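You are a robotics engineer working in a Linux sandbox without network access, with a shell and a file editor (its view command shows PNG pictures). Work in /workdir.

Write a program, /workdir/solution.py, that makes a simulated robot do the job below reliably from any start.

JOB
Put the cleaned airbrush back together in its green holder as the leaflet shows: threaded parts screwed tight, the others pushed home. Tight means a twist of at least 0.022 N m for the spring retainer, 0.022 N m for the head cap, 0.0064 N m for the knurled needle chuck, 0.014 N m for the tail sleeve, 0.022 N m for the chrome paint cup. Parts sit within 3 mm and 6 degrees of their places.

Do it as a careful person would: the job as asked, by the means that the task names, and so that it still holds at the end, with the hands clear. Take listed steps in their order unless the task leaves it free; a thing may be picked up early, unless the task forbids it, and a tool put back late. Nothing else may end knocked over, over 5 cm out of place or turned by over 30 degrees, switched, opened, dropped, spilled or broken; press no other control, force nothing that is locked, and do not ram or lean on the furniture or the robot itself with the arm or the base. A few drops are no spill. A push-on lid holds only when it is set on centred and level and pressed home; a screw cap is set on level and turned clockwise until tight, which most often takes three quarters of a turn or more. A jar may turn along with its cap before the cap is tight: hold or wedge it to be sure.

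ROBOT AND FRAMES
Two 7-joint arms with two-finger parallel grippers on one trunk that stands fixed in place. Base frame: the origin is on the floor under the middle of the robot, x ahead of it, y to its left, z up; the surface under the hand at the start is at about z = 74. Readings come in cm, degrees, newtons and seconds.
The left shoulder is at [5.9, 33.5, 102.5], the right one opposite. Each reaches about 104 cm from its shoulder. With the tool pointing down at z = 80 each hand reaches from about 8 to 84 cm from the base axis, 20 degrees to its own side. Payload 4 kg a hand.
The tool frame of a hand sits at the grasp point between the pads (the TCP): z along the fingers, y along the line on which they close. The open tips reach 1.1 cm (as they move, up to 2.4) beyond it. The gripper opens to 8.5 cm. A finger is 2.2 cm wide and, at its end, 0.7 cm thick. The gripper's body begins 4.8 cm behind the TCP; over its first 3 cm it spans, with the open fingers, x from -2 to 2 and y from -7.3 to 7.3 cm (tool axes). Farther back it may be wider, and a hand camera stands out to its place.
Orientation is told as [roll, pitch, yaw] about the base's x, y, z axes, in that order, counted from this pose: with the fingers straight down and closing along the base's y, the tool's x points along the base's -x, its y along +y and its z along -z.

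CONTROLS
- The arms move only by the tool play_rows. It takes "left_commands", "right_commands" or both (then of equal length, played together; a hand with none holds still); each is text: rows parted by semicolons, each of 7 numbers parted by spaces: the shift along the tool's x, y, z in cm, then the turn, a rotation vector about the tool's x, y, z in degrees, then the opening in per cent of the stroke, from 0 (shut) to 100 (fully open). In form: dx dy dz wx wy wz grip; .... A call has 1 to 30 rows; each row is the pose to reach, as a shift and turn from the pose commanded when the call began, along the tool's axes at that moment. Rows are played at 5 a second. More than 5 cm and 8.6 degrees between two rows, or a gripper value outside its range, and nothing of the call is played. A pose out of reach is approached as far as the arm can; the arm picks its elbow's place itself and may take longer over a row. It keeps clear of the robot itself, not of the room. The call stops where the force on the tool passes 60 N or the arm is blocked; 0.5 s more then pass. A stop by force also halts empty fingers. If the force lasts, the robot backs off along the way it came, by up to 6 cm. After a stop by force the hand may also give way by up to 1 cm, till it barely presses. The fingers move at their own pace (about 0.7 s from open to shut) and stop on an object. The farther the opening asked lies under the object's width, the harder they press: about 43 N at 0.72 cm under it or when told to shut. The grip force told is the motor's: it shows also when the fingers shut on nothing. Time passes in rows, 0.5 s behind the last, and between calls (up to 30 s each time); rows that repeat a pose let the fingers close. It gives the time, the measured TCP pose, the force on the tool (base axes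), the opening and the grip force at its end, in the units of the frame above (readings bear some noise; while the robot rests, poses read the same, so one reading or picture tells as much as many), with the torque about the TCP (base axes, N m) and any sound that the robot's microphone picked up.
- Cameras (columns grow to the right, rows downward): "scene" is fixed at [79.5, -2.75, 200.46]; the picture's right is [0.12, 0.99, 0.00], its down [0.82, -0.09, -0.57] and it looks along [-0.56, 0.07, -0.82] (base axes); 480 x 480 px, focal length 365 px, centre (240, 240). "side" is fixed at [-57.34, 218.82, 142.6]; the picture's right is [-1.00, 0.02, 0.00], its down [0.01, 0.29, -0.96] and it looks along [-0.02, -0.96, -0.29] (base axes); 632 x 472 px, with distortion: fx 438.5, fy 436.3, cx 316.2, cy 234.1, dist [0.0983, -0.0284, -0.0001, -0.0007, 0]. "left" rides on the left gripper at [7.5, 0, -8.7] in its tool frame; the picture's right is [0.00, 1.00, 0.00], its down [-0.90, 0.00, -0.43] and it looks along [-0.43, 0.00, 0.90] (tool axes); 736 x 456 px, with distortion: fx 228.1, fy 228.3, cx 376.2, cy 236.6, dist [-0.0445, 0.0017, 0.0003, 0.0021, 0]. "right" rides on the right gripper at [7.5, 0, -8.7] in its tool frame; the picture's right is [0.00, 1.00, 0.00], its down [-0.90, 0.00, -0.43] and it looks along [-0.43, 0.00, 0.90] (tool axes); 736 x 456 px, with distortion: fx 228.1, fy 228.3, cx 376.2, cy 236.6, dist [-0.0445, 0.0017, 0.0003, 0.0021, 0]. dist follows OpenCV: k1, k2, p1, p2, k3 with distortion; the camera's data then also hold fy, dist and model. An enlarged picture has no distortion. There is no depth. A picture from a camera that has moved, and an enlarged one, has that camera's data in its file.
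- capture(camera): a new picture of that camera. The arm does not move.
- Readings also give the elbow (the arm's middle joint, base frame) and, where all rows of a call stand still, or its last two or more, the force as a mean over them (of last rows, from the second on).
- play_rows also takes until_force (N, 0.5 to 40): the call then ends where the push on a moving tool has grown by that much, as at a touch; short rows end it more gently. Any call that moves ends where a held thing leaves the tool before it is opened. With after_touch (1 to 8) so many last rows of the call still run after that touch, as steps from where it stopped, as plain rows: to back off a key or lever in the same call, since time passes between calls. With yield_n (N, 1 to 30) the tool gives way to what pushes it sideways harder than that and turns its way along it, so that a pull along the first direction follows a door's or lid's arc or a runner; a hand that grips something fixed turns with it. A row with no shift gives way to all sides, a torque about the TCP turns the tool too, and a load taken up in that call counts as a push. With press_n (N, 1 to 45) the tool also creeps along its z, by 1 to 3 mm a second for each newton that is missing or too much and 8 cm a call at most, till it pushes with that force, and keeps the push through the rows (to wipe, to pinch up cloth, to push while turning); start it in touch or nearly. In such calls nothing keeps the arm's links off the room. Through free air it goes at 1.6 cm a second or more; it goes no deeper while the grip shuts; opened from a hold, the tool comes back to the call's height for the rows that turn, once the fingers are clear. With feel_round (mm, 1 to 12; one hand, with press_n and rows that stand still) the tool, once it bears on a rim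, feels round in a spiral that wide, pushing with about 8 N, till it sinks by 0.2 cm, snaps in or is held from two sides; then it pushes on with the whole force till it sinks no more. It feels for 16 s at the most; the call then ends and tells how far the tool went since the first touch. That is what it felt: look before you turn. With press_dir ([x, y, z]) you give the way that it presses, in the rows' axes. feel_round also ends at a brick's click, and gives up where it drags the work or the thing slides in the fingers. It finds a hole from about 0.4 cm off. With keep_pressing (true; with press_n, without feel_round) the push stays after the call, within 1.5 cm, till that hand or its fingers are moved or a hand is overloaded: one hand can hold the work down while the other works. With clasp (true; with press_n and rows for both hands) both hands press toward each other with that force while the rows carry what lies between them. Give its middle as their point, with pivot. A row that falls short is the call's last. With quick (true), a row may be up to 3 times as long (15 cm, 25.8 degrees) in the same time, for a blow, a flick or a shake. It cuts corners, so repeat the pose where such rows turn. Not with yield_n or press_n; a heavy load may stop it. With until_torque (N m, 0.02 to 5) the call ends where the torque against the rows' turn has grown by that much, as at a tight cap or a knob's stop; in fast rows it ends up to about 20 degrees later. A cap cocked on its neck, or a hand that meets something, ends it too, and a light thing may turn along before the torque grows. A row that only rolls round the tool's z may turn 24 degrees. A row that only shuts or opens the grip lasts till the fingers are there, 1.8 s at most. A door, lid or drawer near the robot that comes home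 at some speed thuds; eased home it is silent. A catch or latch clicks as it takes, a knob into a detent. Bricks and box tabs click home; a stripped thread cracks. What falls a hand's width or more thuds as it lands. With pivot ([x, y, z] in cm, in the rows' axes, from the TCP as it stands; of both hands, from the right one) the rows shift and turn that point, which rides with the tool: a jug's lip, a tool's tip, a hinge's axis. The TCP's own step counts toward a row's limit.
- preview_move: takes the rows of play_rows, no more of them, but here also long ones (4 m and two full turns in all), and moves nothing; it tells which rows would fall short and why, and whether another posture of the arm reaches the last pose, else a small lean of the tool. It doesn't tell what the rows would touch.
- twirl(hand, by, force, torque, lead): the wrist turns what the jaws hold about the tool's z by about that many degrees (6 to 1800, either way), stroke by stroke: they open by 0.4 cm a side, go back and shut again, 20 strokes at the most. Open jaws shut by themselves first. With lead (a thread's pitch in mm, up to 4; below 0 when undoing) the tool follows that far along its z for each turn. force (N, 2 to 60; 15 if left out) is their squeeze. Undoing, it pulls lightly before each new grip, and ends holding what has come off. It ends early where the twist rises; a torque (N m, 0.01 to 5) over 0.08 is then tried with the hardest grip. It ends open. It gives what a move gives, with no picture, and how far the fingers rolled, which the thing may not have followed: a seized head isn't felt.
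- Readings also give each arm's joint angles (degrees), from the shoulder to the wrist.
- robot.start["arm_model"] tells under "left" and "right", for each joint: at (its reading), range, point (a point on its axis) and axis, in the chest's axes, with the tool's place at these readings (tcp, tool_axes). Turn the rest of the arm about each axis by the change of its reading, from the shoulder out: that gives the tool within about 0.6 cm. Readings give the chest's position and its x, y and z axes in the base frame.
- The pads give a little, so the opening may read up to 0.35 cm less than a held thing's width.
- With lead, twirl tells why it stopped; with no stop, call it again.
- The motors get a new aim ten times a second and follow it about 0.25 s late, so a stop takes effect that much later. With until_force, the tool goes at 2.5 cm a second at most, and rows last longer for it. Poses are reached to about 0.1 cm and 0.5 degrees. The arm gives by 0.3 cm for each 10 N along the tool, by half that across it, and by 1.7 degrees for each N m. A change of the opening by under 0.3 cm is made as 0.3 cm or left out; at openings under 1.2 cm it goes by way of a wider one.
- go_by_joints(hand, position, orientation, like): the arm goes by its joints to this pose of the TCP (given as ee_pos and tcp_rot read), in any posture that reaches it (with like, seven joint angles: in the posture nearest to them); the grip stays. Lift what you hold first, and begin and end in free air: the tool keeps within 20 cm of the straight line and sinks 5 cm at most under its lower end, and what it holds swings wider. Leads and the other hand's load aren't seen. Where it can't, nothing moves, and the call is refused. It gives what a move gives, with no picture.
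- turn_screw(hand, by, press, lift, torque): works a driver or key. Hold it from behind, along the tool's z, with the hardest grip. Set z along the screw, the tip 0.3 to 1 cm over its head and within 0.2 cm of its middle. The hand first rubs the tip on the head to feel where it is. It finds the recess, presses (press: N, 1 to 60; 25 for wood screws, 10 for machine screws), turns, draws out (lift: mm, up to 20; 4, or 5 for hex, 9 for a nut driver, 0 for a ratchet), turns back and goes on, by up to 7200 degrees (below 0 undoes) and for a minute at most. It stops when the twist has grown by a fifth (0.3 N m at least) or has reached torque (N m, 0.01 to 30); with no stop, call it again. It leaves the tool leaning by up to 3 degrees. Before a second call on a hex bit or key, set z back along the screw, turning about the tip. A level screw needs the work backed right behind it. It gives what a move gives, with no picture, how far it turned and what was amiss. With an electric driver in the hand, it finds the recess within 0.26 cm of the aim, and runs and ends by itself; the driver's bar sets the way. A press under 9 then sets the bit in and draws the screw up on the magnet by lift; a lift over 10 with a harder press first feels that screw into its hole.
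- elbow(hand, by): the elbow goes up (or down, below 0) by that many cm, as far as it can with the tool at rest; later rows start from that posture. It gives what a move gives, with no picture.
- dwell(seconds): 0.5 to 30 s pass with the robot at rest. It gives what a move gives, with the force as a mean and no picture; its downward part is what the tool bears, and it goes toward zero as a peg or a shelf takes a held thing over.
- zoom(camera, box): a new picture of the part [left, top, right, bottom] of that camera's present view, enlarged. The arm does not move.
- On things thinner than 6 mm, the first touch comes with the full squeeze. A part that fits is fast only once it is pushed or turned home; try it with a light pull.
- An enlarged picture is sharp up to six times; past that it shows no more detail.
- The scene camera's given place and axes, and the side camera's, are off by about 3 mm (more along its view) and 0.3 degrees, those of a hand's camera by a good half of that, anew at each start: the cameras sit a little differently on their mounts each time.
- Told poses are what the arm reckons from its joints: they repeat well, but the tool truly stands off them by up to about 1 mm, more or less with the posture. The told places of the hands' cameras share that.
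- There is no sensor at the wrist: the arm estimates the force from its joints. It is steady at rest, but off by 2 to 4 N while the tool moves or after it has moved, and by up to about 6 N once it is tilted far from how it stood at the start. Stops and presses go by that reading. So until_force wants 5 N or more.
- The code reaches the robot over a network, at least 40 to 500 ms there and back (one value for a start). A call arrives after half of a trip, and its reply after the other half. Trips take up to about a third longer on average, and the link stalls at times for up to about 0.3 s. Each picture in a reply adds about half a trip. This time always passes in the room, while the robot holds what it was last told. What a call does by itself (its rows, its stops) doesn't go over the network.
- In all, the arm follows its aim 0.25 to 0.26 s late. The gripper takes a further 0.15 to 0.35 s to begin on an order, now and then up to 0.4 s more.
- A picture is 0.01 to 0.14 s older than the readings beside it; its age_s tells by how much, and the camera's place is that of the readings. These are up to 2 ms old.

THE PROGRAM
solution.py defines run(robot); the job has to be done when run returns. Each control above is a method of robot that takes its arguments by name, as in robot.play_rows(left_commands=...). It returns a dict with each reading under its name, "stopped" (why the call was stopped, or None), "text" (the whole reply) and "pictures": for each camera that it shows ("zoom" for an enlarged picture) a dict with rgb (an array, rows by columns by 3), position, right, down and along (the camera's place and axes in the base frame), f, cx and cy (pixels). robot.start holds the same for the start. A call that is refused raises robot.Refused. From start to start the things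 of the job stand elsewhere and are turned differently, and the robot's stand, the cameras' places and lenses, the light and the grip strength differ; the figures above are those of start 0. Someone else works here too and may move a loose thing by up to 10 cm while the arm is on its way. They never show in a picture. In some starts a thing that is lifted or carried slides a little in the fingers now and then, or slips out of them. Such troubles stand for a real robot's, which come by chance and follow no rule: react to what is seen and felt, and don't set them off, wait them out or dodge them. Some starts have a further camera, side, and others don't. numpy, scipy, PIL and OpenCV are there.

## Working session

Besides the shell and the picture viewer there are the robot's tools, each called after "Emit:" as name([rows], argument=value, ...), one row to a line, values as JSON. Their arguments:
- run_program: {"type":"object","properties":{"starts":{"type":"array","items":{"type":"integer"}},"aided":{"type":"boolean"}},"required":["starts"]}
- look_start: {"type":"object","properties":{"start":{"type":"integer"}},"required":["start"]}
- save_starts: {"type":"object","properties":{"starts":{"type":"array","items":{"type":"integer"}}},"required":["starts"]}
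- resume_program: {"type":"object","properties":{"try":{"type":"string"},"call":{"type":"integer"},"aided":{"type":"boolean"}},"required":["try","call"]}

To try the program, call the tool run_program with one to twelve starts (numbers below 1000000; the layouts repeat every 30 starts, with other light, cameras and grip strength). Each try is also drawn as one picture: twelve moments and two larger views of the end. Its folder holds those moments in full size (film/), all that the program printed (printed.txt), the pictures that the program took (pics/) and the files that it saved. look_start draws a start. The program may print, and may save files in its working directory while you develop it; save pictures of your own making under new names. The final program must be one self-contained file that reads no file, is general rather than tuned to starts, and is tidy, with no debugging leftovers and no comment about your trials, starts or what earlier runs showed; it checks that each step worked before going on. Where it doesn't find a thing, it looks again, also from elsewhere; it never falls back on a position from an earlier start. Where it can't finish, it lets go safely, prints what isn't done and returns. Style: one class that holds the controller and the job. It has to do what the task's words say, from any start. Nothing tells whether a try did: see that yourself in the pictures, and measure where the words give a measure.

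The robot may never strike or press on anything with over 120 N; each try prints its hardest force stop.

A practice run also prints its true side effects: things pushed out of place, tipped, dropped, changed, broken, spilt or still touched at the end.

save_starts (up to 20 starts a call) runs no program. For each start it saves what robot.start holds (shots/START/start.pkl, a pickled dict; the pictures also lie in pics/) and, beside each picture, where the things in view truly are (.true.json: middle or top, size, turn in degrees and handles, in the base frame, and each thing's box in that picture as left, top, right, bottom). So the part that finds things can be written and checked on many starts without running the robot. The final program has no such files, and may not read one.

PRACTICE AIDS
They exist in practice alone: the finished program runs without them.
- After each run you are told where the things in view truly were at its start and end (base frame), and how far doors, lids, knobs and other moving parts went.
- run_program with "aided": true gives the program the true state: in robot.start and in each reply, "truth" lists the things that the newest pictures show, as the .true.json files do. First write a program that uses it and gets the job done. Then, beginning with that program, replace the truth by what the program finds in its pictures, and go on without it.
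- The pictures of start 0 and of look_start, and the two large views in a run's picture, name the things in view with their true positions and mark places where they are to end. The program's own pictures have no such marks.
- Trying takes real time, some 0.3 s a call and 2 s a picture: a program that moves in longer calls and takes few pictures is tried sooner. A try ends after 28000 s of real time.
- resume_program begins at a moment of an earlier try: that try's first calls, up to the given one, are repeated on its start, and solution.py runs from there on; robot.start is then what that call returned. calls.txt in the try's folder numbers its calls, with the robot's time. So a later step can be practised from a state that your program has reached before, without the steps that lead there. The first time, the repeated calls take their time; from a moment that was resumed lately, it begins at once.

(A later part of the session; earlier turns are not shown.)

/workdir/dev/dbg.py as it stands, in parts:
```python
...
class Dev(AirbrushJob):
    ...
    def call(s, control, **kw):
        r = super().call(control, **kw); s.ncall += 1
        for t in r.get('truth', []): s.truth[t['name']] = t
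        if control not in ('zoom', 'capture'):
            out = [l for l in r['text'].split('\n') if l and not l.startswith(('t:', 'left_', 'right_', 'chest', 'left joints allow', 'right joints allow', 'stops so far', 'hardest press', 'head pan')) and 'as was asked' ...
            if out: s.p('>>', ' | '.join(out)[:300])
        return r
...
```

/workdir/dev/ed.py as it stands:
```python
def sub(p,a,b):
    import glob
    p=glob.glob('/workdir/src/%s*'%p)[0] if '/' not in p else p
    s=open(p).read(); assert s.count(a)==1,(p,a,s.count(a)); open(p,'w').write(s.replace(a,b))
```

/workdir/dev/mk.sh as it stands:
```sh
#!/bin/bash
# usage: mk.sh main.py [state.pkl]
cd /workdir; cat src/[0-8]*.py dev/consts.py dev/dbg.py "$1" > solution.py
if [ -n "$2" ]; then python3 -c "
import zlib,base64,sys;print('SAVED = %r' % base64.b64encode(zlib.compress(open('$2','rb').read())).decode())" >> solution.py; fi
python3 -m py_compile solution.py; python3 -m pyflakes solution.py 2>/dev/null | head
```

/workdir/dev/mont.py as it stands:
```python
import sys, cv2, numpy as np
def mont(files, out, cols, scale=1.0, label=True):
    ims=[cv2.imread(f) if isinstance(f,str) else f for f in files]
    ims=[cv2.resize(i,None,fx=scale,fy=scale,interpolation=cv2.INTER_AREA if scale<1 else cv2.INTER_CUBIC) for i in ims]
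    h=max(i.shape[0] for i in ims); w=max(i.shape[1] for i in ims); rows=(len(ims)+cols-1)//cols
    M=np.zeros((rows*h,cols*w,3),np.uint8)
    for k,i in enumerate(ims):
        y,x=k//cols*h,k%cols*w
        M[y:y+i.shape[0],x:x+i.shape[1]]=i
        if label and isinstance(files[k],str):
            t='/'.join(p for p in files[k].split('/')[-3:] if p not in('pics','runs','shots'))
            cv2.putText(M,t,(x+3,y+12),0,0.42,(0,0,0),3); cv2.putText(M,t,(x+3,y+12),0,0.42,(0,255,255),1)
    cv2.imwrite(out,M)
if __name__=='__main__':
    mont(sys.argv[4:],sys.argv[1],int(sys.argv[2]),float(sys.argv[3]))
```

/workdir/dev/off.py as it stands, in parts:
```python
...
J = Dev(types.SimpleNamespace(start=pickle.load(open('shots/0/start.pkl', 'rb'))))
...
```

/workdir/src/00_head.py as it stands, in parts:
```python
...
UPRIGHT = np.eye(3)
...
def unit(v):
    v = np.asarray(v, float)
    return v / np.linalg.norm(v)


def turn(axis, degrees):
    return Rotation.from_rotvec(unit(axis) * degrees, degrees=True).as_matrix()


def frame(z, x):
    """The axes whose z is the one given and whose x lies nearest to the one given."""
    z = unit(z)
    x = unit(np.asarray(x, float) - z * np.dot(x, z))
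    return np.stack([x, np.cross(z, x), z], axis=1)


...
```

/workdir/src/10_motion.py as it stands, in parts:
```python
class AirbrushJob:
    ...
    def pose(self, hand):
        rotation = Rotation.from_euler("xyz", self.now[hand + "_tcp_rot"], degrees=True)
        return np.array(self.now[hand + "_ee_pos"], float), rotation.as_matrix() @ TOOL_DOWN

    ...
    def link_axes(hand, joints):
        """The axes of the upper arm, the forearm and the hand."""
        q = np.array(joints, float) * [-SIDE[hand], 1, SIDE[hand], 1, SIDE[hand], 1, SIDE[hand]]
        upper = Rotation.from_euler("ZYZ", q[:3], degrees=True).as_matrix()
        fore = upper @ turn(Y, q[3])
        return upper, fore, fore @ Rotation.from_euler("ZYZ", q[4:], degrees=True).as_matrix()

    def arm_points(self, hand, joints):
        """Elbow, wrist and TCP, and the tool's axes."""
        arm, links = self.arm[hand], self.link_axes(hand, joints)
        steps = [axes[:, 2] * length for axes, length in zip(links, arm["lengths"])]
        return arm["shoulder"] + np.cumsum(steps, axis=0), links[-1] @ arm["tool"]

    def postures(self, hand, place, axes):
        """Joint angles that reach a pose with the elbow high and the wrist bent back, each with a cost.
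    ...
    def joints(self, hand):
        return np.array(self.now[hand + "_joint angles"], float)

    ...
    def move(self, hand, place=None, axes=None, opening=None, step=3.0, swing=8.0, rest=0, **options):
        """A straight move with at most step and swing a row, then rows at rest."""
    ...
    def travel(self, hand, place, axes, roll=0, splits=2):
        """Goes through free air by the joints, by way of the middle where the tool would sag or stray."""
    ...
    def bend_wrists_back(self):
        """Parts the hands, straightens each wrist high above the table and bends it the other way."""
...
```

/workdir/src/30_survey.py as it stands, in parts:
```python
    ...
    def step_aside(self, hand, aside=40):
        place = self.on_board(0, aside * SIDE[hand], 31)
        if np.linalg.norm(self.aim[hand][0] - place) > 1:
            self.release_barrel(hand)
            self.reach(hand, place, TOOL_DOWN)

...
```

```bash
cd /workdir; cat > dev/lg.sh <<'E'
#!/bin/bash
# usage: lg.sh [run] [grep-from]
d=$(ls -d /workdir/runs/${1}* | tail -1); echo $d
grep -v '^ *File\|^ *[~^]\|== state\|getattr' $d/log.txt | sed 's/^ *//' | cut -c1-${W:-260}
E
chmod +x dev/lg.sh; dev/lg.sh
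```

```text
/workdir/runs/050_start7
#60 seat_barrel
#60 move_holder
#60 grasp right holder
#69 locate holder
#69 fit1 locate s0.70 by [0.38 0.03 0.07] [0. 0. 0.] 4.6s
#69 -> [ 43.32 -11.44  78.61] t0.0 h90.1 true [43.0, -11.5, 78.5] y-90 t0
#72 locate holder
#72 fit2 locate s0.63 by [-0.05 -0.07  0.  ] [0. 0. 0.] 0.9s
#72 -> [ 43.26 -11.52  78.61] t0.0 h90.1 true [43.0, -11.5, 78.5] y-90 t0
#74 squeeze right holder 2.0
#75 -> r [43.25, -11.21, 81.16] F [-0.7  1.2  0.1] w 1.83 44 [0.1, 0.2, -90.1] [ 71.  52.  68. 109. 123. -61. -68.]
#84 grasp right barrel
#93 locate barrel
#93 fit3 locate s0.50 by [ 0.07  0.03 -0.15] [ 0.  -0.   0.1] 1.6s
#93 -> [ 33.3  -11.46  75.4 ] t90.0 h90.1 true [32.7, -11.8, 75.5] y0 t89
#98 locate barrel
#98 fit4 locate s0.61 by [ 0.05 -0.   -0.03] [0. 0. 0.] 0.2s
#98 -> [ 33.35 -11.46  75.37] t90.0 h90.1 true [32.7, -11.8, 75.5] y0 t89
#106 squeeze right barrel 7.6
#107 -> r [34.41, -11.43, 76.61] F [-1.8  0.8  0.5] w 7.6 43 [-0.1, 35.0, 0.0] [ 45.  57.  34.  94. 142. -78.   7.]
#114 locate holder
#114 fit5 locate s0.65 by [-0.13 -0.13 -0.16] [0.  0.  0.1] 3.5s
#114 -> [ 48.94 -11.66  78.38] t0.0 h179.8 true [48.8, -11.5, 78.5] y0 t0
#114 fit6 agreeing s0.62 by [0.1  0.02 0.07] [0. 0. 0.] 0.5s
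#114 fit7 agreeing s0.70 by [-0.09 -0.01 -0.03] [0. 0. 0.] 0.3s
#114 measure_held right
#114 fit8 measure_held s0.53 by [ 0.16  0.   -0.1 ] [-0. -3.  0.] 1.6s
#114 -> in hand [-0.54 -0.83  0.92] [-0.79 -0.   -0.62] [ 48.24 -11.62  84.92] t3.0 h179.8 true [48.4, -11.4, 84.7] y-87 t90
#135 move_holder
#137 grasp left holder
#145 locate holder
#145 fit9 locate s0.63 by [-0.23  0.2   0.22] [ 0.   0.  -0.1] 6.1s
#145 -> [ 48.7  -11.46  78.6 ] t0.0 h179.6 true [48.8, -11.5, 78.5] y0 t0
#148 locate holder
#148 fit10 locate s0.48 by [-0.02 -0.03 -0.  ] [0. 0. 0.] 1.1s
#148 -> [ 48.68 -11.49  78.6 ] t0.0 h179.6 true [48.8, -11.5, 78.5] y0 t0
#154 squeeze left holder 2.0
#155 -> l [48.38, -11.48, 81.15] F [-0.2  0.8  0.8] w 1.83 44 [0.1, 0.0, -0.3] [ 73.  68.  68.  67. 119. -80. -13.]
#163 fit_part trigger
#163 take trigger
#163 grasp left trigger
#172 locate trigger
#172 fit11 locate s0.81 by [-0.18  0.16 -0.03] [0. 0. 0.] 0.5s
#172 -> [ 32.48 -22.96  77.07] t0.0 h0.0 true [32.5, -23.0, 77.1] y-90 t0
#182 locate trigger
#182 fit12 locate s0.61 by [-0.03 -0.02  0.  ] [0. 0. 0.] 0.1s
#182 -> [ 32.45 -22.99  77.07] t0.0 h0.0 true [32.5, -23.0, 77.1] y-90 t0
#183 squeeze left trigger 1.2
#184 -> l [32.46, -23.0, 79.57] F [ 0.1 -0.1  0.7] w 1.21 44 [0.0, -0.1, -150.1] [ 90.  67.  63.  66. 122. -77. 117.]
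#187 watch right trigger
#190 locate holder
#190 fit13 locate s0.61 by [ 0.14 -0.18  0.06] [0.  0.  0.1] 1.5s
#190 -> [30.6   4.15 78.6 ] t0.0 h90.2 true [30.5, 4.3, 78.5] y-90 t0
#191 line_up left trigger
#200 fit14 line_up s0.50 by [-0.11  0.21 -0.11] [0. 0. 0.] 1.6s
#200 fit15 agreeing s0.48 by [ 0.06 -0.01 -0.02] [0. 0. 0.] 0.3s
#200 fit16 agreeing s0.48 by [ 0.06 -0.01 -0.02] [0. 0. 0.] 0.3s
#200 measure_held left
#200 fit17 measure_held s0.44 by [0.02 0.01 0.15] [-0.6  0.4 -0. ] 3.4s
#200 fit18 measure_held s0.46 by [-0.01 -0.01 -0.  ] [0. 0. 0.] 0.6s
#200 -> in hand [0.01 0.   3.65] [ 0.  0. -1.] [30.64  4.14 85.86] t0.0 h0.0 true [30.6, 4.2, 85.9] y-38 t0
#200 enter left trigger
#209 creep left trigger 0.3 5
#212 -> push -0.6 short 0.34 [30.56  4.31 86.24] dF [ 0.5  0.  -0.6] w 1.15
#212 push_home left trigger
#212 creep left trigger -0.25 9
#215 -> push 9.3 short 0.12 [30.57  4.31 86.02] dF [-1.  -1.   9.3] w 1.15
#216 creep left trigger -0.25 12
#217 >> heard: snap
#217 -> push 13.2 short 0.02 [30.55  4.31 85.92] dF [-2.   1.2 13.2] w 1.15
#220 measure_short left trigger
#222 fit19 agreeing s0.49 by [-0.04 -0.1   0.04] [0. 0. 0.] 0.4s
#222 fit20 agreeing s0.51 by [ 0.05 -0.02 -0.03] [0. 0. 0.] 0.3s
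#222 fit21 measure_short s0.57 by [ 0.01  0.08 -0.02] [0. 0. 0.] 0.4s
#222 -> short 0.01 [30.49  4.36 83.26] t0.0 h0.0 true [30.5, 4.3, 83.3] y0 t0 barrel [30.49  4.36 82.  ] true [30.5, 4.8, 80.6] y86 t90
#223 fit_part tube
#223 take tube
#225 grasp right tube
#236 locate tube
#236 fit22 locate s0.75 by [ 0.08 -0.04  0.04] [0. 0. 0.] 0.5s
#236 -> [ 39.75 -23.11  77.14] t0.0 h0.0 true [39.5, -23.0, 77.1] y-90 t0
#239 locate tube
#239 fit23 locate s0.72 by [ 0.01  0.03 -0.  ] [0. 0. 0.] 0.2s
#239 -> [ 39.76 -23.08  77.14] t0.0 h0.0 true [39.5, -23.0, 77.1] y-90 t0
#240 squeeze right tube 0.46
#241 -> r [39.77, -23.1, 80.55] F [-1.   1.   0.3] w 0.43 41 [-0.1, -0.1, 0.1] [ 54.  38.  54. 124. 132. -42.  33.]
#243 steady_barrel left
#251 locate holder
#251 fit24 locate s0.53 by [-0.11  0.22 -0.06] [0.  0.  0.1] 6.0s
#251 -> [30.49  4.37 78.54] t0.0 h90.3 true [30.5, 4.3, 78.5] y-90 t0
#254 locate holder
#254 fit25 locate s0.50 by [-0.02  0.    0.  ] [0. 0. 0.] 1.0s
#254 -> [30.48  4.37 78.54] t0.0 h90.3 true [30.5, 4.3, 78.5] y-90 t0
#260 squeeze left barrel 1.3
#261 -> l [30.46, 4.87, 83.89] F [1.5 0.8 1.2] w 1.27 44 [0.1, 0.0, 90.1] [ 95.  44.  71. 119. 128. -57. -86.]
#261 line_up right tube
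#271 fit26 line_up s0.49 by [ 0.04 -0.02 -0.11] [0. 0. 0.] 1.6s
#271 fit27 agreeing s0.61 by [-0.02 -0.01 -0.  ] [0. 0. 0.] 0.5s
#271 fit28 agreeing s0.61 by [-0.03 -0.01 -0.  ] [0. 0. 0.] 0.4s
#271 measure_held right
#271 fit29 measure_held s0.72 by [-0.09  0.01  0.09] [ 1.  -2.4 -0. ] 5.0s
#271 -> in hand [-0.06  0.01  5.7 ] [ 0.04  0.01 -1.  ] [30.53 -2.72 82.07] t88.6 h272.3 true [30.4, -2.7, 82.3] y-179 t89
#271 enter right tube
#273 creep right tube 0.3 5
#285 >> the right forearm leant on something, up to 19 N
#286 >> the right forearm leant on something, up to 24 N
#287 >> the right forearm leant on something, up to 37 N | hardest press of base, trunk or arm so far: 37 N
#288 >> the right forearm leant on something, up to 53 N | hardest press of base, trunk or arm so far: 53 N
#289 >> the right forearm leant on something, up to 56 N | hardest press of base, trunk or arm so far: 56 N
#289 -> push 0.6 short 0.30 [30.51 -2.05 81.84] dF [-1.5 -0.6 -1.5] w 0.43
#289 push_home right tube
#289 creep right tube -0.25 9
#290 >> the right forearm leant on something, up to 57 N | hardest press of base, trunk or arm so far: 57 N
#291 >> the right forearm leant on something, up to 56 N | hardest press of base, trunk or arm so far: 57 N
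#292 >> the right forearm leant on something, up to 62 N | heard: snap | hardest press of base, trunk or arm so far: 61 N
#293 >> the right forearm leant on something, up to 52 N | hardest press of base, trunk or arm so far: 61 N
#293 -> push 10.2 short -0.15 [30.48 -1.6  82.04] dF [  0.2 -10.2  -5.2] w 0.43
#294 >> the right forearm leant on something, up to 52 N | hardest press of base, trunk or arm so far: 61 N
#295 >> the right forearm leant on something, up to 62 N | hardest press of base, trunk or arm so far: 62 N
#296 >> the right forearm leant on something, up to 63 N | hardest press of base, trunk or arm so far: 63 N
#296 measure_short right tube
#298 fit30 agreeing s0.41 by [-0.02  0.03  0.07] [0. 0. 0.] 0.5s
#298 fit31 agreeing s0.51 by [-0.04  0.08  0.05] [0. 0. 0.] 0.5s
#298 fit32 measure_short s0.77 by [-0.   -0.06  0.05] [0. 0. 0.] 0.4s
#298 -> short 0.06 [30.52  1.68 81.94] t90.0 h270.1 true [30.4, 1.8, 82.1] y-180 t90 barrel [30.51  4.35 81.94] true [30.4, 4.9, 80.6] y129 t90
#299 >> hardest press of base, trunk or arm so far: 63 N
#299 fit_part spring
#299 take spring
#299 grasp right spring
#300 >> hardest press of base, trunk or arm so far: 63 N
#301 >> hardest press of base, trunk or arm so far: 63 N
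#302 >> hardest press of base, trunk or arm so far: 63 N
#303 >> hardest press of base, trunk or arm so far: 63 N
#304 >> hardest press of base, trunk or arm so far: 63 N
#305 >> hardest press of base, trunk or arm so far: 63 N
#306 >> hardest press of base, trunk or arm so far: 63 N
#307 >> hardest press of base, trunk or arm so far: 63 N
#309 >> hardest press of base, trunk or arm so far: 63 N
#311 >> hardest press of base, trunk or arm so far: 63 N
#311 locate spring
#311 fit33 locate s0.62 by [ 0.13  0.05 -0.15] [0. 0. 0.] 0.4s
#311 -> [ 46.79 -22.97  76.85] t0.0 h0.0 true [46.5, -22.8, 77.0] y-90 t0
#312 >> hardest press of base, trunk or arm so far: 63 N
#313 >> hardest press of base, trunk or arm so far: 63 N
#314 locate spring
#314 fit34 locate s0.63 by [ 0.02  0.04 -0.  ] [0. 0. 0.] 0.1s
#314 -> [ 46.81 -22.93  76.85] t0.0 h0.0 true [46.5, -22.9, 77.0] y-90 t0
#315 >> hardest press of base, trunk or arm so far: 63 N
#315 squeeze right spring 0.82
#316 >> hardest press of base, trunk or arm so far: 63 N
#316 -> r [46.79, -22.91, 79.37] F [-1.3  0.8  0.1] w 0.81 44 [0.1, 0.1, 30.1] [ 43.  42.  44. 112. 138. -44.  56.]
#317 >> hardest press of base, trunk or arm so far: 63 N
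#318 >> hardest press of base, trunk or arm so far: 63 N
#318 steady_barrel left
#318 line_up right spring
#319 >> hardest press of base, trunk or arm so far: 63 N
#320 >> hardest press of base, trunk or arm so far: 63 N
#321 >> hardest press of base, trunk or arm so far: 63 N
#322 >> hardest press of base, trunk or arm so far: 63 N
#323 >> hardest press of base, trunk or arm so far: 63 N
#324 >> hardest press of base, trunk or arm so far: 63 N
#327 >> hardest press of base, trunk or arm so far: 63 N
#329 fit35 line_up s0.71 by [ 0.03  0.07 -0.05] [0. 0. 0.] 1.5s
#329 fit36 agreeing s0.79 by [-0.07 -0.08 -0.02] [0. 0. 0.] 0.5s
#329 fit37 agreeing s0.79 by [-0.07 -0.08 -0.02] [0. 0. 0.] 0.5s
#329 measure_held right
#329 fit38 measure_held s0.44 by [ 0.06  0.08 -0.08] [ 1.3 -0.1 -0.1] 2.5s
#329 fit39 measure_held s0.42 by [-0.    0.01  0.  ] [0. 0. 0.] 0.4s
#329 -> in hand [0.04 0.1  3.14] [ 0.  0. -1.] [30.67 -3.28 81.89] t89.8 h269.9 true [30.5, -3.3, 82.2] y-179 t90
#329 enter right spring
#330 >> hardest press of base, trunk or arm so far: 63 N
#331 >> hardest press of base, trunk or arm so far: 63 N
#331 creep right spring 0.3 5
#332 >> hardest press of base, trunk or arm so far: 63 N
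#333 >> hardest press of base, trunk or arm so far: 63 N
#334 >> hardest press of base, trunk or arm so far: 63 N
#334 -> push 7.0 short 2.46 [30.47 -3.53 81.87] dF [-0.4 -7.  -0.1] w 0.81
#335 >> hardest press of base, trunk or arm so far: 63 N
#336 >> hardest press of base, trunk or arm so far: 63 N
#336 creep right spring 0.3 5
#337 >> hardest press of base, trunk or arm so far: 63 N
#338 >> hardest press of base, trunk or arm so far: 63 N
#339 >> hardest press of base, trunk or arm so far: 63 N
#340 >> hardest press of base, trunk or arm so far: 63 N
#341 >> hardest press of base, trunk or arm so far: 63 N
#342 >> hardest press of base, trunk or arm so far: 63 N
#343 >> hardest press of base, trunk or arm so far: 63 N
#344 >> hardest press of base, trunk or arm so far: 63 N
#345 >> hardest press of base, trunk or arm so far: 63 N
#346 >> hardest press of base, trunk or arm so far: 63 N
#346 -> push -0.1 short 0.19 [30.55 -1.26 81.85] dF [-0.3  0.1 -1. ] w 0.81
#346 push_home right spring
#346 creep right spring 0.0 4
#347 >> hardest press of base, trunk or arm so far: 63 N
#348 >> the right forearm leant on something, up to 5 N | hardest press of base, trunk or arm so far: 63 N
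#349 >> the right forearm leant on something, up to 11 N | hardest press of base, trunk or arm so far: 63 N
#349 -> push 3.9 short 0.01 [30.58 -1.08 81.83] dF [-0.1 -4.  -1.4] w 0.81
#350 >> the right forearm leant on something, up to 16 N | hardest press of base, trunk or arm so far: 63 N
#351 >> the right forearm leant on something, up to 12 N | hardest press of base, trunk or arm so far: 63 N
#351 measure_short right spring
#353 fit40 agreeing s0.51 by [-0.01  0.    0.01] [0. 0. 0.] 0.5s
#353 fit41 agreeing s0.56 by [-0.05 -0.07 -0.05] [0. 0. 0.] 0.5s
#353 fit42 measure_short s0.40 by [-0.02  0.01 -0.09] [0. 0. 0.] 0.2s
#353 -> short 0.00 [30.55  1.37 81.9 ] t90.0 h270.1 true [30.4, 1.2, 82.0] y-179 t90 barrel [30.54  4.42 81.9 ] true [30.5, 4.8, 80.6] y-113 t90
#354 >> hardest press of base, trunk or arm so far: 63 N
#354 fit_part retainer
#354 take retainer
#354 grasp right retainer
#355 >> hardest press of base, trunk or arm so far: 63 N
#356 >> hardest press of base, trunk or arm so far: 63 N
#357 >> hardest press of base, trunk or arm so far: 63 N
#358 >> hardest press of base, trunk or arm so far: 63 N
#359 >> hardest press of base, trunk or arm so far: 63 N
#360 >> hardest press of base, trunk or arm so far: 63 N
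#361 >> hardest press of base, trunk or arm so far: 63 N
#363 >> hardest press of base, trunk or arm so far: 63 N
#365 >> hardest press of base, trunk or arm so far: 63 N
#365 locate retainer
#365 fit43 locate s0.62 by [0.04 0.19 0.18] [0. 0. 0.] 0.6s
#365 -> [ 32.76 -29.93  77.03] t0.0 h0.0 true [32.5, -29.8, 76.9] y-93 t0
#366 >> hardest press of base, trunk or arm so far: 63 N
#367 >> hardest press of base, trunk or arm so far: 63 N
#368 locate retainer
#368 fit44 locate s0.51 by [-0.01  0.04  0.  ] [0. 0. 0.] 0.2s
#368 -> [ 32.74 -29.89  77.03] t0.0 h0.0 true [32.5, -29.8, 76.9] y-93 t0
#369 >> hardest press of base, trunk or arm so far: 63 N
#370 >> hardest press of base, trunk or arm so far: 63 N
#371 >> hardest press of base, trunk or arm so far: 63 N
#372 >> hardest press of base, trunk or arm so far: 63 N
#373 >> hardest press of base, trunk or arm so far: 63 N
#374 >> hardest press of base, trunk or arm so far: 63 N
#375 >> hardest press of base, trunk or arm so far: 63 N
#376 >> hardest press of base, trunk or arm so far: 63 N
#376 squeeze right retainer 1.32
#377 >> hardest press of base, trunk or arm so far: 63 N
#377 -> r [32.72, -29.92, 79.25] F [-1.6  0.8 -0.9] w 1.21 43 [0.2, -0.1, -45.0] [ 43.  33.  51. 140. 124. -30.  10.]
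#378 >> hardest press of base, trunk or arm so far: 63 N
#379 >> hardest press of base, trunk or arm so far: 63 N
#379 steady_barrel left
#379 line_up right retainer
#380 >> hardest press of base, trunk or arm so far: 63 N
#381 >> hardest press of base, trunk or arm so far: 63 N
#382 >> hardest press of base, trunk or arm so far: 63 N
#383 >> hardest press of base, trunk or arm so far: 63 N
#384 >> hardest press of base, trunk or arm so far: 63 N
#385 >> hardest press of base, trunk or arm so far: 63 N
#388 >> hardest press of base, trunk or arm so far: 63 N
#390 fit45 line_up s0.62 by [ 0.04 -0.18  0.02] [0. 0. 0.] 2.3s
#390 fit46 agreeing s0.53 by [-0.07 -0.07 -0.01] [0. 0. 0.] 0.6s
#390 fit47 agreeing s0.53 by [-0.08 -0.06 -0.01] [0. 0. 0.] 0.6s
#390 measure_held right
#390 fit48 measure_held s0.43 by [-0.06  0.11  0.19] [-0.  -0.3 -0. ] 5.1s
#390 fit49 measure_held s0.44 by [-0.01  0.    0.04] [0. 0. 0.] 0.9s
#390 -> in hand [-0.06  0.12  3.25] [ 0.  0. -1.] [30.6  -2.92 81.81] t89.9 h270.0 true [30.5, -3.0, 82.1] y-180 t90
#390 enter right retainer
#391 >> hardest press of base, trunk or arm so far: 63 N
#392 >> hardest press of base, trunk or arm so far: 63 N
#393 >> hardest press of base, trunk or arm so far: 63 N
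#394 >> hardest press of base, trunk or arm so far: 63 N
#395 >> hardest press of base, trunk or arm so far: 63 N
#395 creep right retainer 0.3 5
#396 >> hardest press of base, trunk or arm so far: 63 N
#397 >> hardest press of base, trunk or arm so far: 63 N
#398 >> hardest press of base, trunk or arm so far: 63 N
#399 >> hardest press of base, trunk or arm so far: 63 N
#400 >> hardest press of base, trunk or arm so far: 63 N
#401 >> hardest press of base, trunk or arm so far: 63 N
#402 >> hardest press of base, trunk or arm so far: 63 N
#403 >> hardest press of base, trunk or arm so far: 63 N
#404 >> hardest press of base, trunk or arm so far: 63 N
#405 >> hardest press of base, trunk or arm so far: 63 N
#406 >> hardest press of base, trunk or arm so far: 63 N
#406 -> push 0.3 short 0.30 [30.52 -1.76 81.95] dF [-0.6 -0.3  0.2] w 1.21
#406 screw_tight right retainer
#406 creep right retainer 0.0 4
#407 >> hardest press of base, trunk or arm so far: 63 N
#408 >> hardest press of base, trunk or arm so far: 63 N
#408 -> push 4.3 short 0.13 [30.52 -1.59 81.93] dF [-0.6 -4.3 -0.7] w 1.21
#409 >> hardest press of base, trunk or arm so far: 63 N
#410 >> hardest press of base, trunk or arm so far: 63 N
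#411 >> hardest press of base, trunk or arm so far: 63 N
#412 >> hardest press of base, trunk or arm so far: 63 N
#413 >> hardest press of base, trunk or arm so far: 63 N
#414 >> hardest press of base, trunk or arm so far: 63 N
#415 >> hardest press of base, trunk or arm so far: 63 N
#416 >> hardest press of base, trunk or arm so far: 63 N
#417 >> hardest press of base, trunk or arm so far: 63 N
#418 >> hardest press of base, trunk or arm so far: 63 N
#419 >> hardest press of base, trunk or arm so far: 63 N
#420 >> hardest press of base, trunk or arm so far: 63 N
#421 >> hardest press of base, trunk or arm so far: 63 N
#422 >> hardest press of base, trunk or arm so far: 63 N
#423 >> hardest press of base, trunk or arm so far: 63 N
#424 >> hardest press of base, trunk or arm so far: 63 N
#425 >> hardest press of base, trunk or arm so far: 63 N
#426 >> hardest press of base, trunk or arm so far: 63 N
#427 >> hardest press of base, trunk or arm so far: 63 N
#428 >> hardest press of base, trunk or arm so far: 63 N
#429 >> hardest press of base, trunk or arm so far: 63 N
#430 >> hardest press of base, trunk or arm so far: 63 N
#431 >> hardest press of base, trunk or arm so far: 63 N
#432 >> hardest press of base, trunk or arm so far: 63 N
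#433 >> hardest press of base, trunk or arm so far: 63 N
#434 >> hardest press of base, trunk or arm so far: 63 N
#435 >> hardest press of base, trunk or arm so far: 63 N
#436 >> hardest press of base, trunk or arm so far: 63 N
#437 >> hardest press of base, trunk or arm so far: 63 N
#438 >> hardest press of base, trunk or arm so far: 63 N
#439 >> hardest press of base, trunk or arm so far: 63 N
#440 >> hardest press of base, trunk or arm so far: 63 N
#441 >> hardest press of base, trunk or arm so far: 63 N
#442 >> hardest press of base, trunk or arm so far: 63 N
#443 >> hardest press of base, trunk or arm so far: 63 N
#444 >> hardest press of base, trunk or arm so far: 63 N
#445 >> hardest press of base, trunk or arm so far: 63 N
#446 >> hardest press of base, trunk or arm so far: 63 N
#447 >> hardest press of base, trunk or arm so far: 63 N
#448 >> hardest press of base, trunk or arm so far: 63 N
#449 >> hardest press of base, trunk or arm so far: 63 N
#450 >> hardest press of base, trunk or arm so far: 63 N
#451 >> hardest press of base, trunk or arm so far: 63 N
#452 >> hardest press of base, trunk or arm so far: 63 N
#453 >> hardest press of base, trunk or arm so far: 63 N
#454 >> hardest press of base, trunk or arm so far: 63 N
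#455 >> hardest press of base, trunk or arm so far: 63 N
#456 >> hardest press of base, trunk or arm so far: 63 N
#457 >> hardest press of base, trunk or arm so far: 63 N
#458 >> hardest press of base, trunk or arm so far: 63 N
#459 >> hardest press of base, trunk or arm so far: 63 N
#460 >> hardest press of base, trunk or arm so far: 63 N
#461 >> hardest press of base, trunk or arm so far: 63 N
#462 >> hardest press of base, trunk or arm so far: 63 N | fingers rolled: 42.0 | strokes: 2 | stopped: the twist at the wrist rose to the torque asked for
#463 >> hardest press of base, trunk or arm so far: 63 N
#464 >> hardest press of base, trunk or arm so far: 63 N
#465 >> hardest press of base, trunk or arm so far: 63 N | fingers rolled: 2.0 | strokes: 2 | stopped: the twist at the wrist rose to the torque asked for
#466 >> hardest press of base, trunk or arm so far: 63 N
#467 >> hardest press of base, trunk or arm so far: 63 N
#468 >> hardest press of base, trunk or arm so far: 63 N
#468 measure_short right retainer
#470 fit50 agreeing s0.30 by [-0.02  0.02  0.05] [0. 0. 0.] 0.6s
#470 fit51 agreeing s0.52 by [-0.08  0.07  0.04] [0. 0. 0.] 0.6s
#470 fit52 measure_short s0.48 by [-0.   -0.   -0.03] [0. 0. 0.] 0.6s
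#470 -> short 0.00 [30.58  0.99 81.92] t90.0 h270.1 true [30.5, 1.1, 82.1] y-180 t90 barrel [30.58  4.24 81.92] true [30.5, 4.8, 80.6] y96 t90
#471 >> hardest press of base, trunk or arm so far: 63 N
#471 fit_part nozzle
#471 take nozzle
#472 >> hardest press of base, trunk or arm so far: 63 N
#472 Traceback (most recent call last):
reply = self.call("go_by_joints", hand=hand, position=place.tolist(), orientation=angles.tolist(),
like=[float(q) for q in posture])
r = super().call(control, **kw); s.ncall += 1
Refused: it found no way there; nothing moved

During handling of the above exception, another exception occurred:

Traceback (most recent call last):
if n not in j.done: j.fit_part(n); j.done.append(n)
hand = hand or self.take(name, hands)
self.make_way(hand, grip[0])
self.step_aside(other)
self.reach(hand, place, TOOL_DOWN)
self.travel(hand, above, axes, roll)
self.travel(hand, (start + place) / 2, halfway, splits=splits - 1)
self.travel(hand, (start + place) / 2, halfway, splits=splits - 1)
self.hop(hand, posture, (place, axes))
raise Trouble(str(refusal))
<run_path>.Trouble: it found no way there; nothing moved
```

```bash
cd /workdir; python3 - <<'E'
exec(open('dev/ed.py').read())
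sub('/workdir/dev/dbg.py',"'stops so far',","'stops so far', 'hardest press',")
E
ls runs/050_start7/film; grep -n "== state" runs/050_start7/log.txt | sed 's/  */ /g' | cut -c1-70 | head -40; python3 - <<'E'
import sys,glob,cv2
sys.path.insert(0,'/workdir/dev')
from mont import mont
fs=sorted(glob.glob('/workdir/runs/050_start7/film/*.png'))
mont([cv2.resize(cv2.imread(f)[:,120:520],None,fx=1.15,fy=1.15) for f in fs[4:]],'/workdir/v/a.png',4)
E
```

```text
00_0s.png
01_62s.png
02_91s.png
03_132s.png
04_189s.png
05_246s.png
06_340s.png
07_423s.png
08_587s.png
09_807s.png
10_905s.png
11_1018s.png
1:#60 == state seat_barrel real 0 cpu 1 sim 146
3: #60 == state move_holder real 0 cpu 1 sim 146
31:#135 == state move_holder real 222 cpu 15 sim 291
42:#163 == state fit_part real 293 cpu 23 sim 358
54: #187 == state watch real 328 cpu 24 sim 401
59: #191 == state line_up real 340 cpu 26 sim 412
68: #200 == state enter real 360 cpu 32 sim 422
72: #212 == state push_home real 389 cpu 32 sim 449
84:#223 == state fit_part real 429 cpu 34 sim 466
96: #243 == state steady_barrel real 462 cpu 35 sim 503
106: #261 == state line_up real 521 cpu 42 sim 541
114: #271 == state enter real 607 cpu 50 sim 556
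123: #289 == state push_home real 756 cpu 50 sim 595
140:#299 == state fit_part real 812 cpu 52 sim 609
168: #318 == state steady_barrel real 936 cpu 53 sim 642
170: #318 == state line_up real 936 cpu 53 sim 642
186: #329 == state enter real 1009 cpu 58 sim 658
209: #346 == state push_home real 1143 cpu 59 sim 694
224:#354 == state fit_part real 1184 cpu 60 sim 705
258: #379 == state steady_barrel real 1347 cpu 61 sim 748
260: #379 == state line_up real 1347 cpu 61 sim 748
276: #390 == state enter real 1431 cpu 71 sim 766
296: #406 == state screw_tight real 1574 cpu 71 sim 804
368:#471 == state fit_part real 2261 cpu 74 sim 1015
425:#472 == state end real 2270 cpu 74 sim 1018
```

View /workdir/v/a.png

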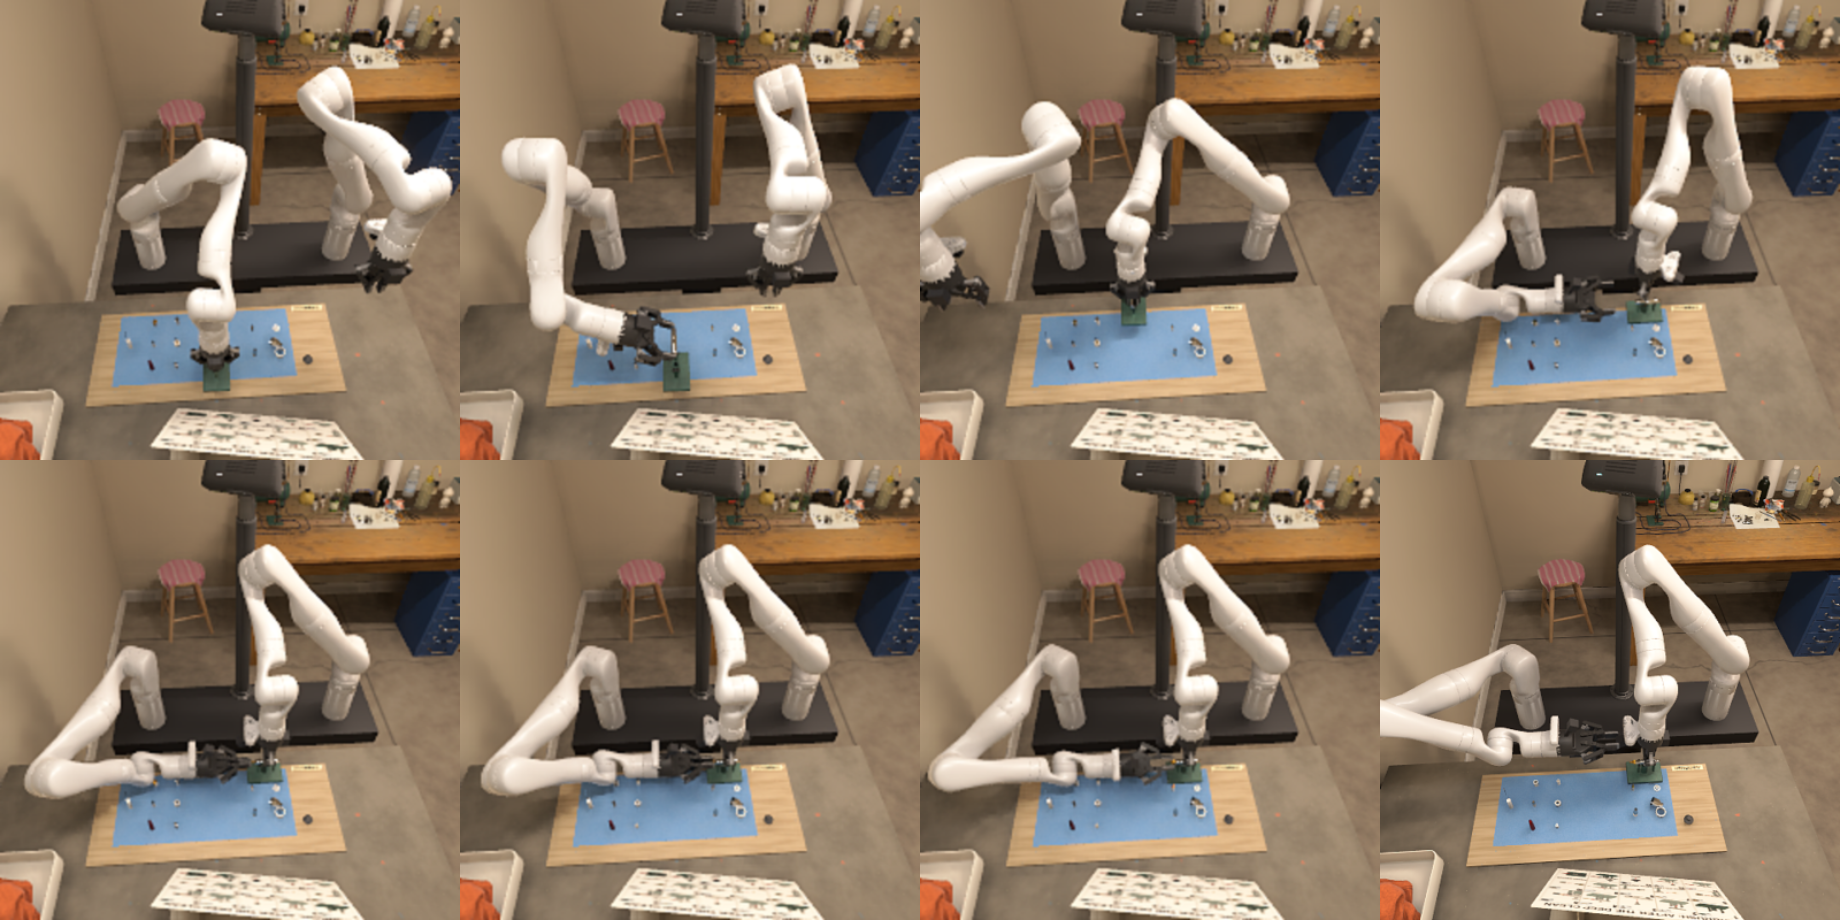

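```bash
cd /workdir; for d in runs/045_* runs/046_*; do echo $d $(stat -c %y $d/calls.txt | cut -c12-19) $(ls -tr $d | head -1 | xargs -I{} stat -c %y $d/{} | cut -c12-19) $(tail -1 $d/calls.txt) $(grep -h "real" $d/printed.txt $d/log.txt 2>/dev/null | tail -1 | cut -c1-60); done; sed -n '405,420p' runs/050_start7/calls.txt; sed -n '270,282p' runs/050_start7/calls.txt; cat > dev/x.py <<'E'
exec(open('/workdir/dev/off.py').read())
for y in (-6,-1.6):
  for c,q in J.postures('right',np.array([30.5,y,82.05]),frame(Y,Z)):
    P=J.arm_points('right',q)[0]; fore=J.link_axes('right',q)[1]; ax6=unit(np.cross(fore[:,2],Y))
    print(y,round(c,2),q.round(),P[0].round(),ax6.round(2))
E
python3 dev/x.py; grep -l "leant" runs/*/printed.txt | head; grep -h "joint\|\[ *[-0-9]*\. " runs/03[0-9]_start7/printed.txt | grep "^.*r \[3" | cut -c1-200 | head -8
```

```text
runs/045_start0 00:00:00 00:00:00 22 66.3 s zoom
runs/045_start10 00:00:00 00:00:00 22 80.0 s zoom
runs/045_start12 00:00:00 00:00:00 22 81.0 s zoom
runs/045_start3 00:00:00 00:00:00 2 20.4 s go_by_joints
runs/045_start4 00:00:00 00:00:00 22 86.6 s zoom
runs/045_start5 00:00:00 00:00:00 22 89.8 s zoom
runs/045_start7 00:00:00 00:00:00 56 136.7 s zoom
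runs/046_start12 00:00:00 00:00:00 110 309.5 s zoom
runs/046_start3 00:00:00 00:00:00 76 278.8 s zoom
runs/046_start4 00:00:00 00:00:00 34 146.7 s zoom
405 802.0 s play_rows
406 803.8 s play_rows
407 805.4 s play_rows
408 806.9 s play_rows
409 808.4 s play_rows
410 809.9 s play_rows
411 816.8 s twirl
412 817.8 s play_rows
413 819.8 s play_rows
414 826.7 s twirl
415 828.1 s play_rows
416 830.0 s play_rows
417 836.6 s twirl
418 837.6 s play_rows
419 839.5 s play_rows
420 846.4 s twirl
270 556.7 s zoom
271 557.1 s zoom
272 566.8 s play_rows
273 568.7 s play_rows
274 570.5 s play_rows
275 572.1 s play_rows
276 573.6 s play_rows
277 575.2 s play_rows
278 576.8 s play_rows
279 578.6 s play_rows
280 580.4 s play_rows
281 582.0 s play_rows
282 583.6 s play_rows
-6 5.63 [  14.   86.   23.  131.   94. -115.   36.] [ 47. -24. 105.] [ 0.81  0.   -0.58]
-6 4.46 [  10.   85.   19.  131.   94. -110.   35.] [ 48. -26. 106.] [ 0.82  0.   -0.58]
-6 3.49 [   7.   84.   15.  131.   95. -105.   35.] [ 48. -29. 107.] [ 0.82  0.   -0.57]
-6 2.71 [   3.   83.   12.  131.   95. -100.   35.] [ 48. -31. 108.] [ 0.82  0.   -0.57]
-6 2.12 [ -1.  82.   8. 131.  96. -95.  34.] [ 48. -34. 108.] [ 0.83  0.   -0.56]
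-6 1.72 [ -4.  82.   4. 131.  96. -90.  34.] [ 48. -37. 108.] [ 0.83  0.   -0.55]
-6 1.51 [ -8.  82.   0. 131.  97. -85.  33.] [ 48. -39. 108.] [ 0.84  0.   -0.54]
-6 1.49 [-12.  82.  -4. 131.  98. -81.  32.] [ 47. -42. 108.] [ 0.85  0.   -0.53]
-6 1.53 [-16.  82.  -8. 131.  98. -76.  32.] [ 46. -45. 108.] [ 0.85  0.   -0.52]
-6 1.61 [-19.  83. -12. 131.  99. -71.  31.] [ 46. -47. 108.] [ 0.86  0.   -0.51]
-6 1.72 [-23.  84. -15. 131. 100. -66.  30.] [ 45. -50. 107.] [ 0.87  0.   -0.5 ]
-6 1.86 [-27.  85. -19. 131. 101. -61.  29.] [ 44. -52. 106.] [ 0.88  0.   -0.48]
-6 2.03 [-30.  86. -23. 131. 102. -56.  28.] [ 43. -54. 105.] [ 0.88  0.   -0.47]
-6 2.24 [-33.  88. -26. 131. 104. -51.  26.] [ 41. -57. 104.] [ 0.9   0.   -0.44]
-6 2.47 [-37.  90. -30. 131. 105. -46.  25.] [ 40. -59. 103.] [ 0.91  0.   -0.42]
-1.6 5.68 [  20.   85.   19.  132.   85. -116.   32.] [ 46. -19. 106.] [ 0.85  0.   -0.53]
-1.6 4.52 [  17.   84.   15.  132.   86. -111.   33.] [ 46. -21. 107.] [ 0.84  0.   -0.54]
-1.6 3.55 [  13.   83.   11.  132.   86. -106.   33.] [ 47. -24. 107.] [ 0.84  0.   -0.55]
-1.6 2.77 [  10.   83.    8.  132.   87. -101.   33.] [ 47. -26. 108.] [ 0.84  0.   -0.55]
-1.6 2.19 [  6.  82.   4. 132.  88. -96.  34.] [ 48. -29. 108.] [ 0.83  0.   -0.55]
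-1.6 1.79 [  2.  82.   0. 132.  88. -91.  34.] [ 48. -32. 108.] [ 0.83  0.   -0.56]
-1.6 1.59 [ -2.  82.  -4. 132.  89. -86.  34.] [ 48. -35. 108.] [ 0.83  0.   -0.56]
-1.6 1.58 [ -5.  83.  -8. 132.  89. -81.  34.] [ 48. -37. 108.] [ 0.83  0.   -0.56]
-1.6 1.66 [ -9.  83. -11. 132.  90. -76.  34.] [ 48. -40. 107.] [ 0.83  0.   -0.56]
-1.6 1.77 [-13.  84. -15. 132.  90. -71.  34.] [ 47. -43. 107.] [ 0.83  0.   -0.56]
-1.6 1.91 [-16.  85. -19. 132.  91. -66.  34.] [ 47. -45. 106.] [ 0.83  0.   -0.56]
-1.6 2.08 [-20.  87. -23. 132.  92. -61.  34.] [ 46. -48. 105.] [ 0.83  0.   -0.56]
-1.6 2.28 [-23.  88. -26. 132.  92. -56.  34.] [ 45. -50. 104.] [ 0.83  0.   -0.55]
-1.6 2.52 [-26.  90. -29. 132.  93. -51.  33.] [ 44. -52. 103.] [ 0.84  0.   -0.55]
-1.6 2.79 [-30.  92. -33. 132.  94. -46.  33.] [ 43. -54. 101.] [ 0.84  0.   -0.54]
runs/011_start7/printed.txt
   #13 r [33.22, -10.02, 83.95] F [  4.  -15.6   2. ] T [-0.5, -0.28, 0.03] w 1.27 44
   #20 r [33.22, -10.07, 83.94] F [  4.  -16.6   2.1] T [-0.53, -0.3, 0.02] w 1.27 44
```

```bash
cd /workdir; cat > dev/t.py <<'E'
def run(robot):
    j = Dev(robot); print('t0', round(time.time()) % 100000)
    j.bend_wrists_back()
    j.board = np.array([42, -11.5, 74.9]), UPRIGHT
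    j.travel(L, [30.5, 4.9, 94], frame(-Z, -Y)); j.move(L, [30.5, 4.9, 88])
    j.travel(R, [30.5, -8, 94], frame(Y, Z))
    print(j.joints(R), j.now['right_elbow'])
    for k in range(3):
        for r in (40, -40): j.move(R, axes=frame(Y, Z) @ turn(Z, r), swing=20)
    j.move(R, axes=frame(Y, Z), swing=20); print(j.joints(R), j.now['right_elbow'])
    hop = j.hop
    def h(hand, q, pose=None):
        print('hop', np.round(q), pose[0], pose[1][:, 2], j.arm_points(hand, q)[0][0]); hop(hand, q, pose)
    j.hop = h
    try: j.step_aside(R)
    except Trouble as e: print(e)
    print('t1', round(time.time()) % 100000, j.now['t'])
E
dev/mk.sh dev/t.py; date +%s | cut -c6-
```

```text
34241
```

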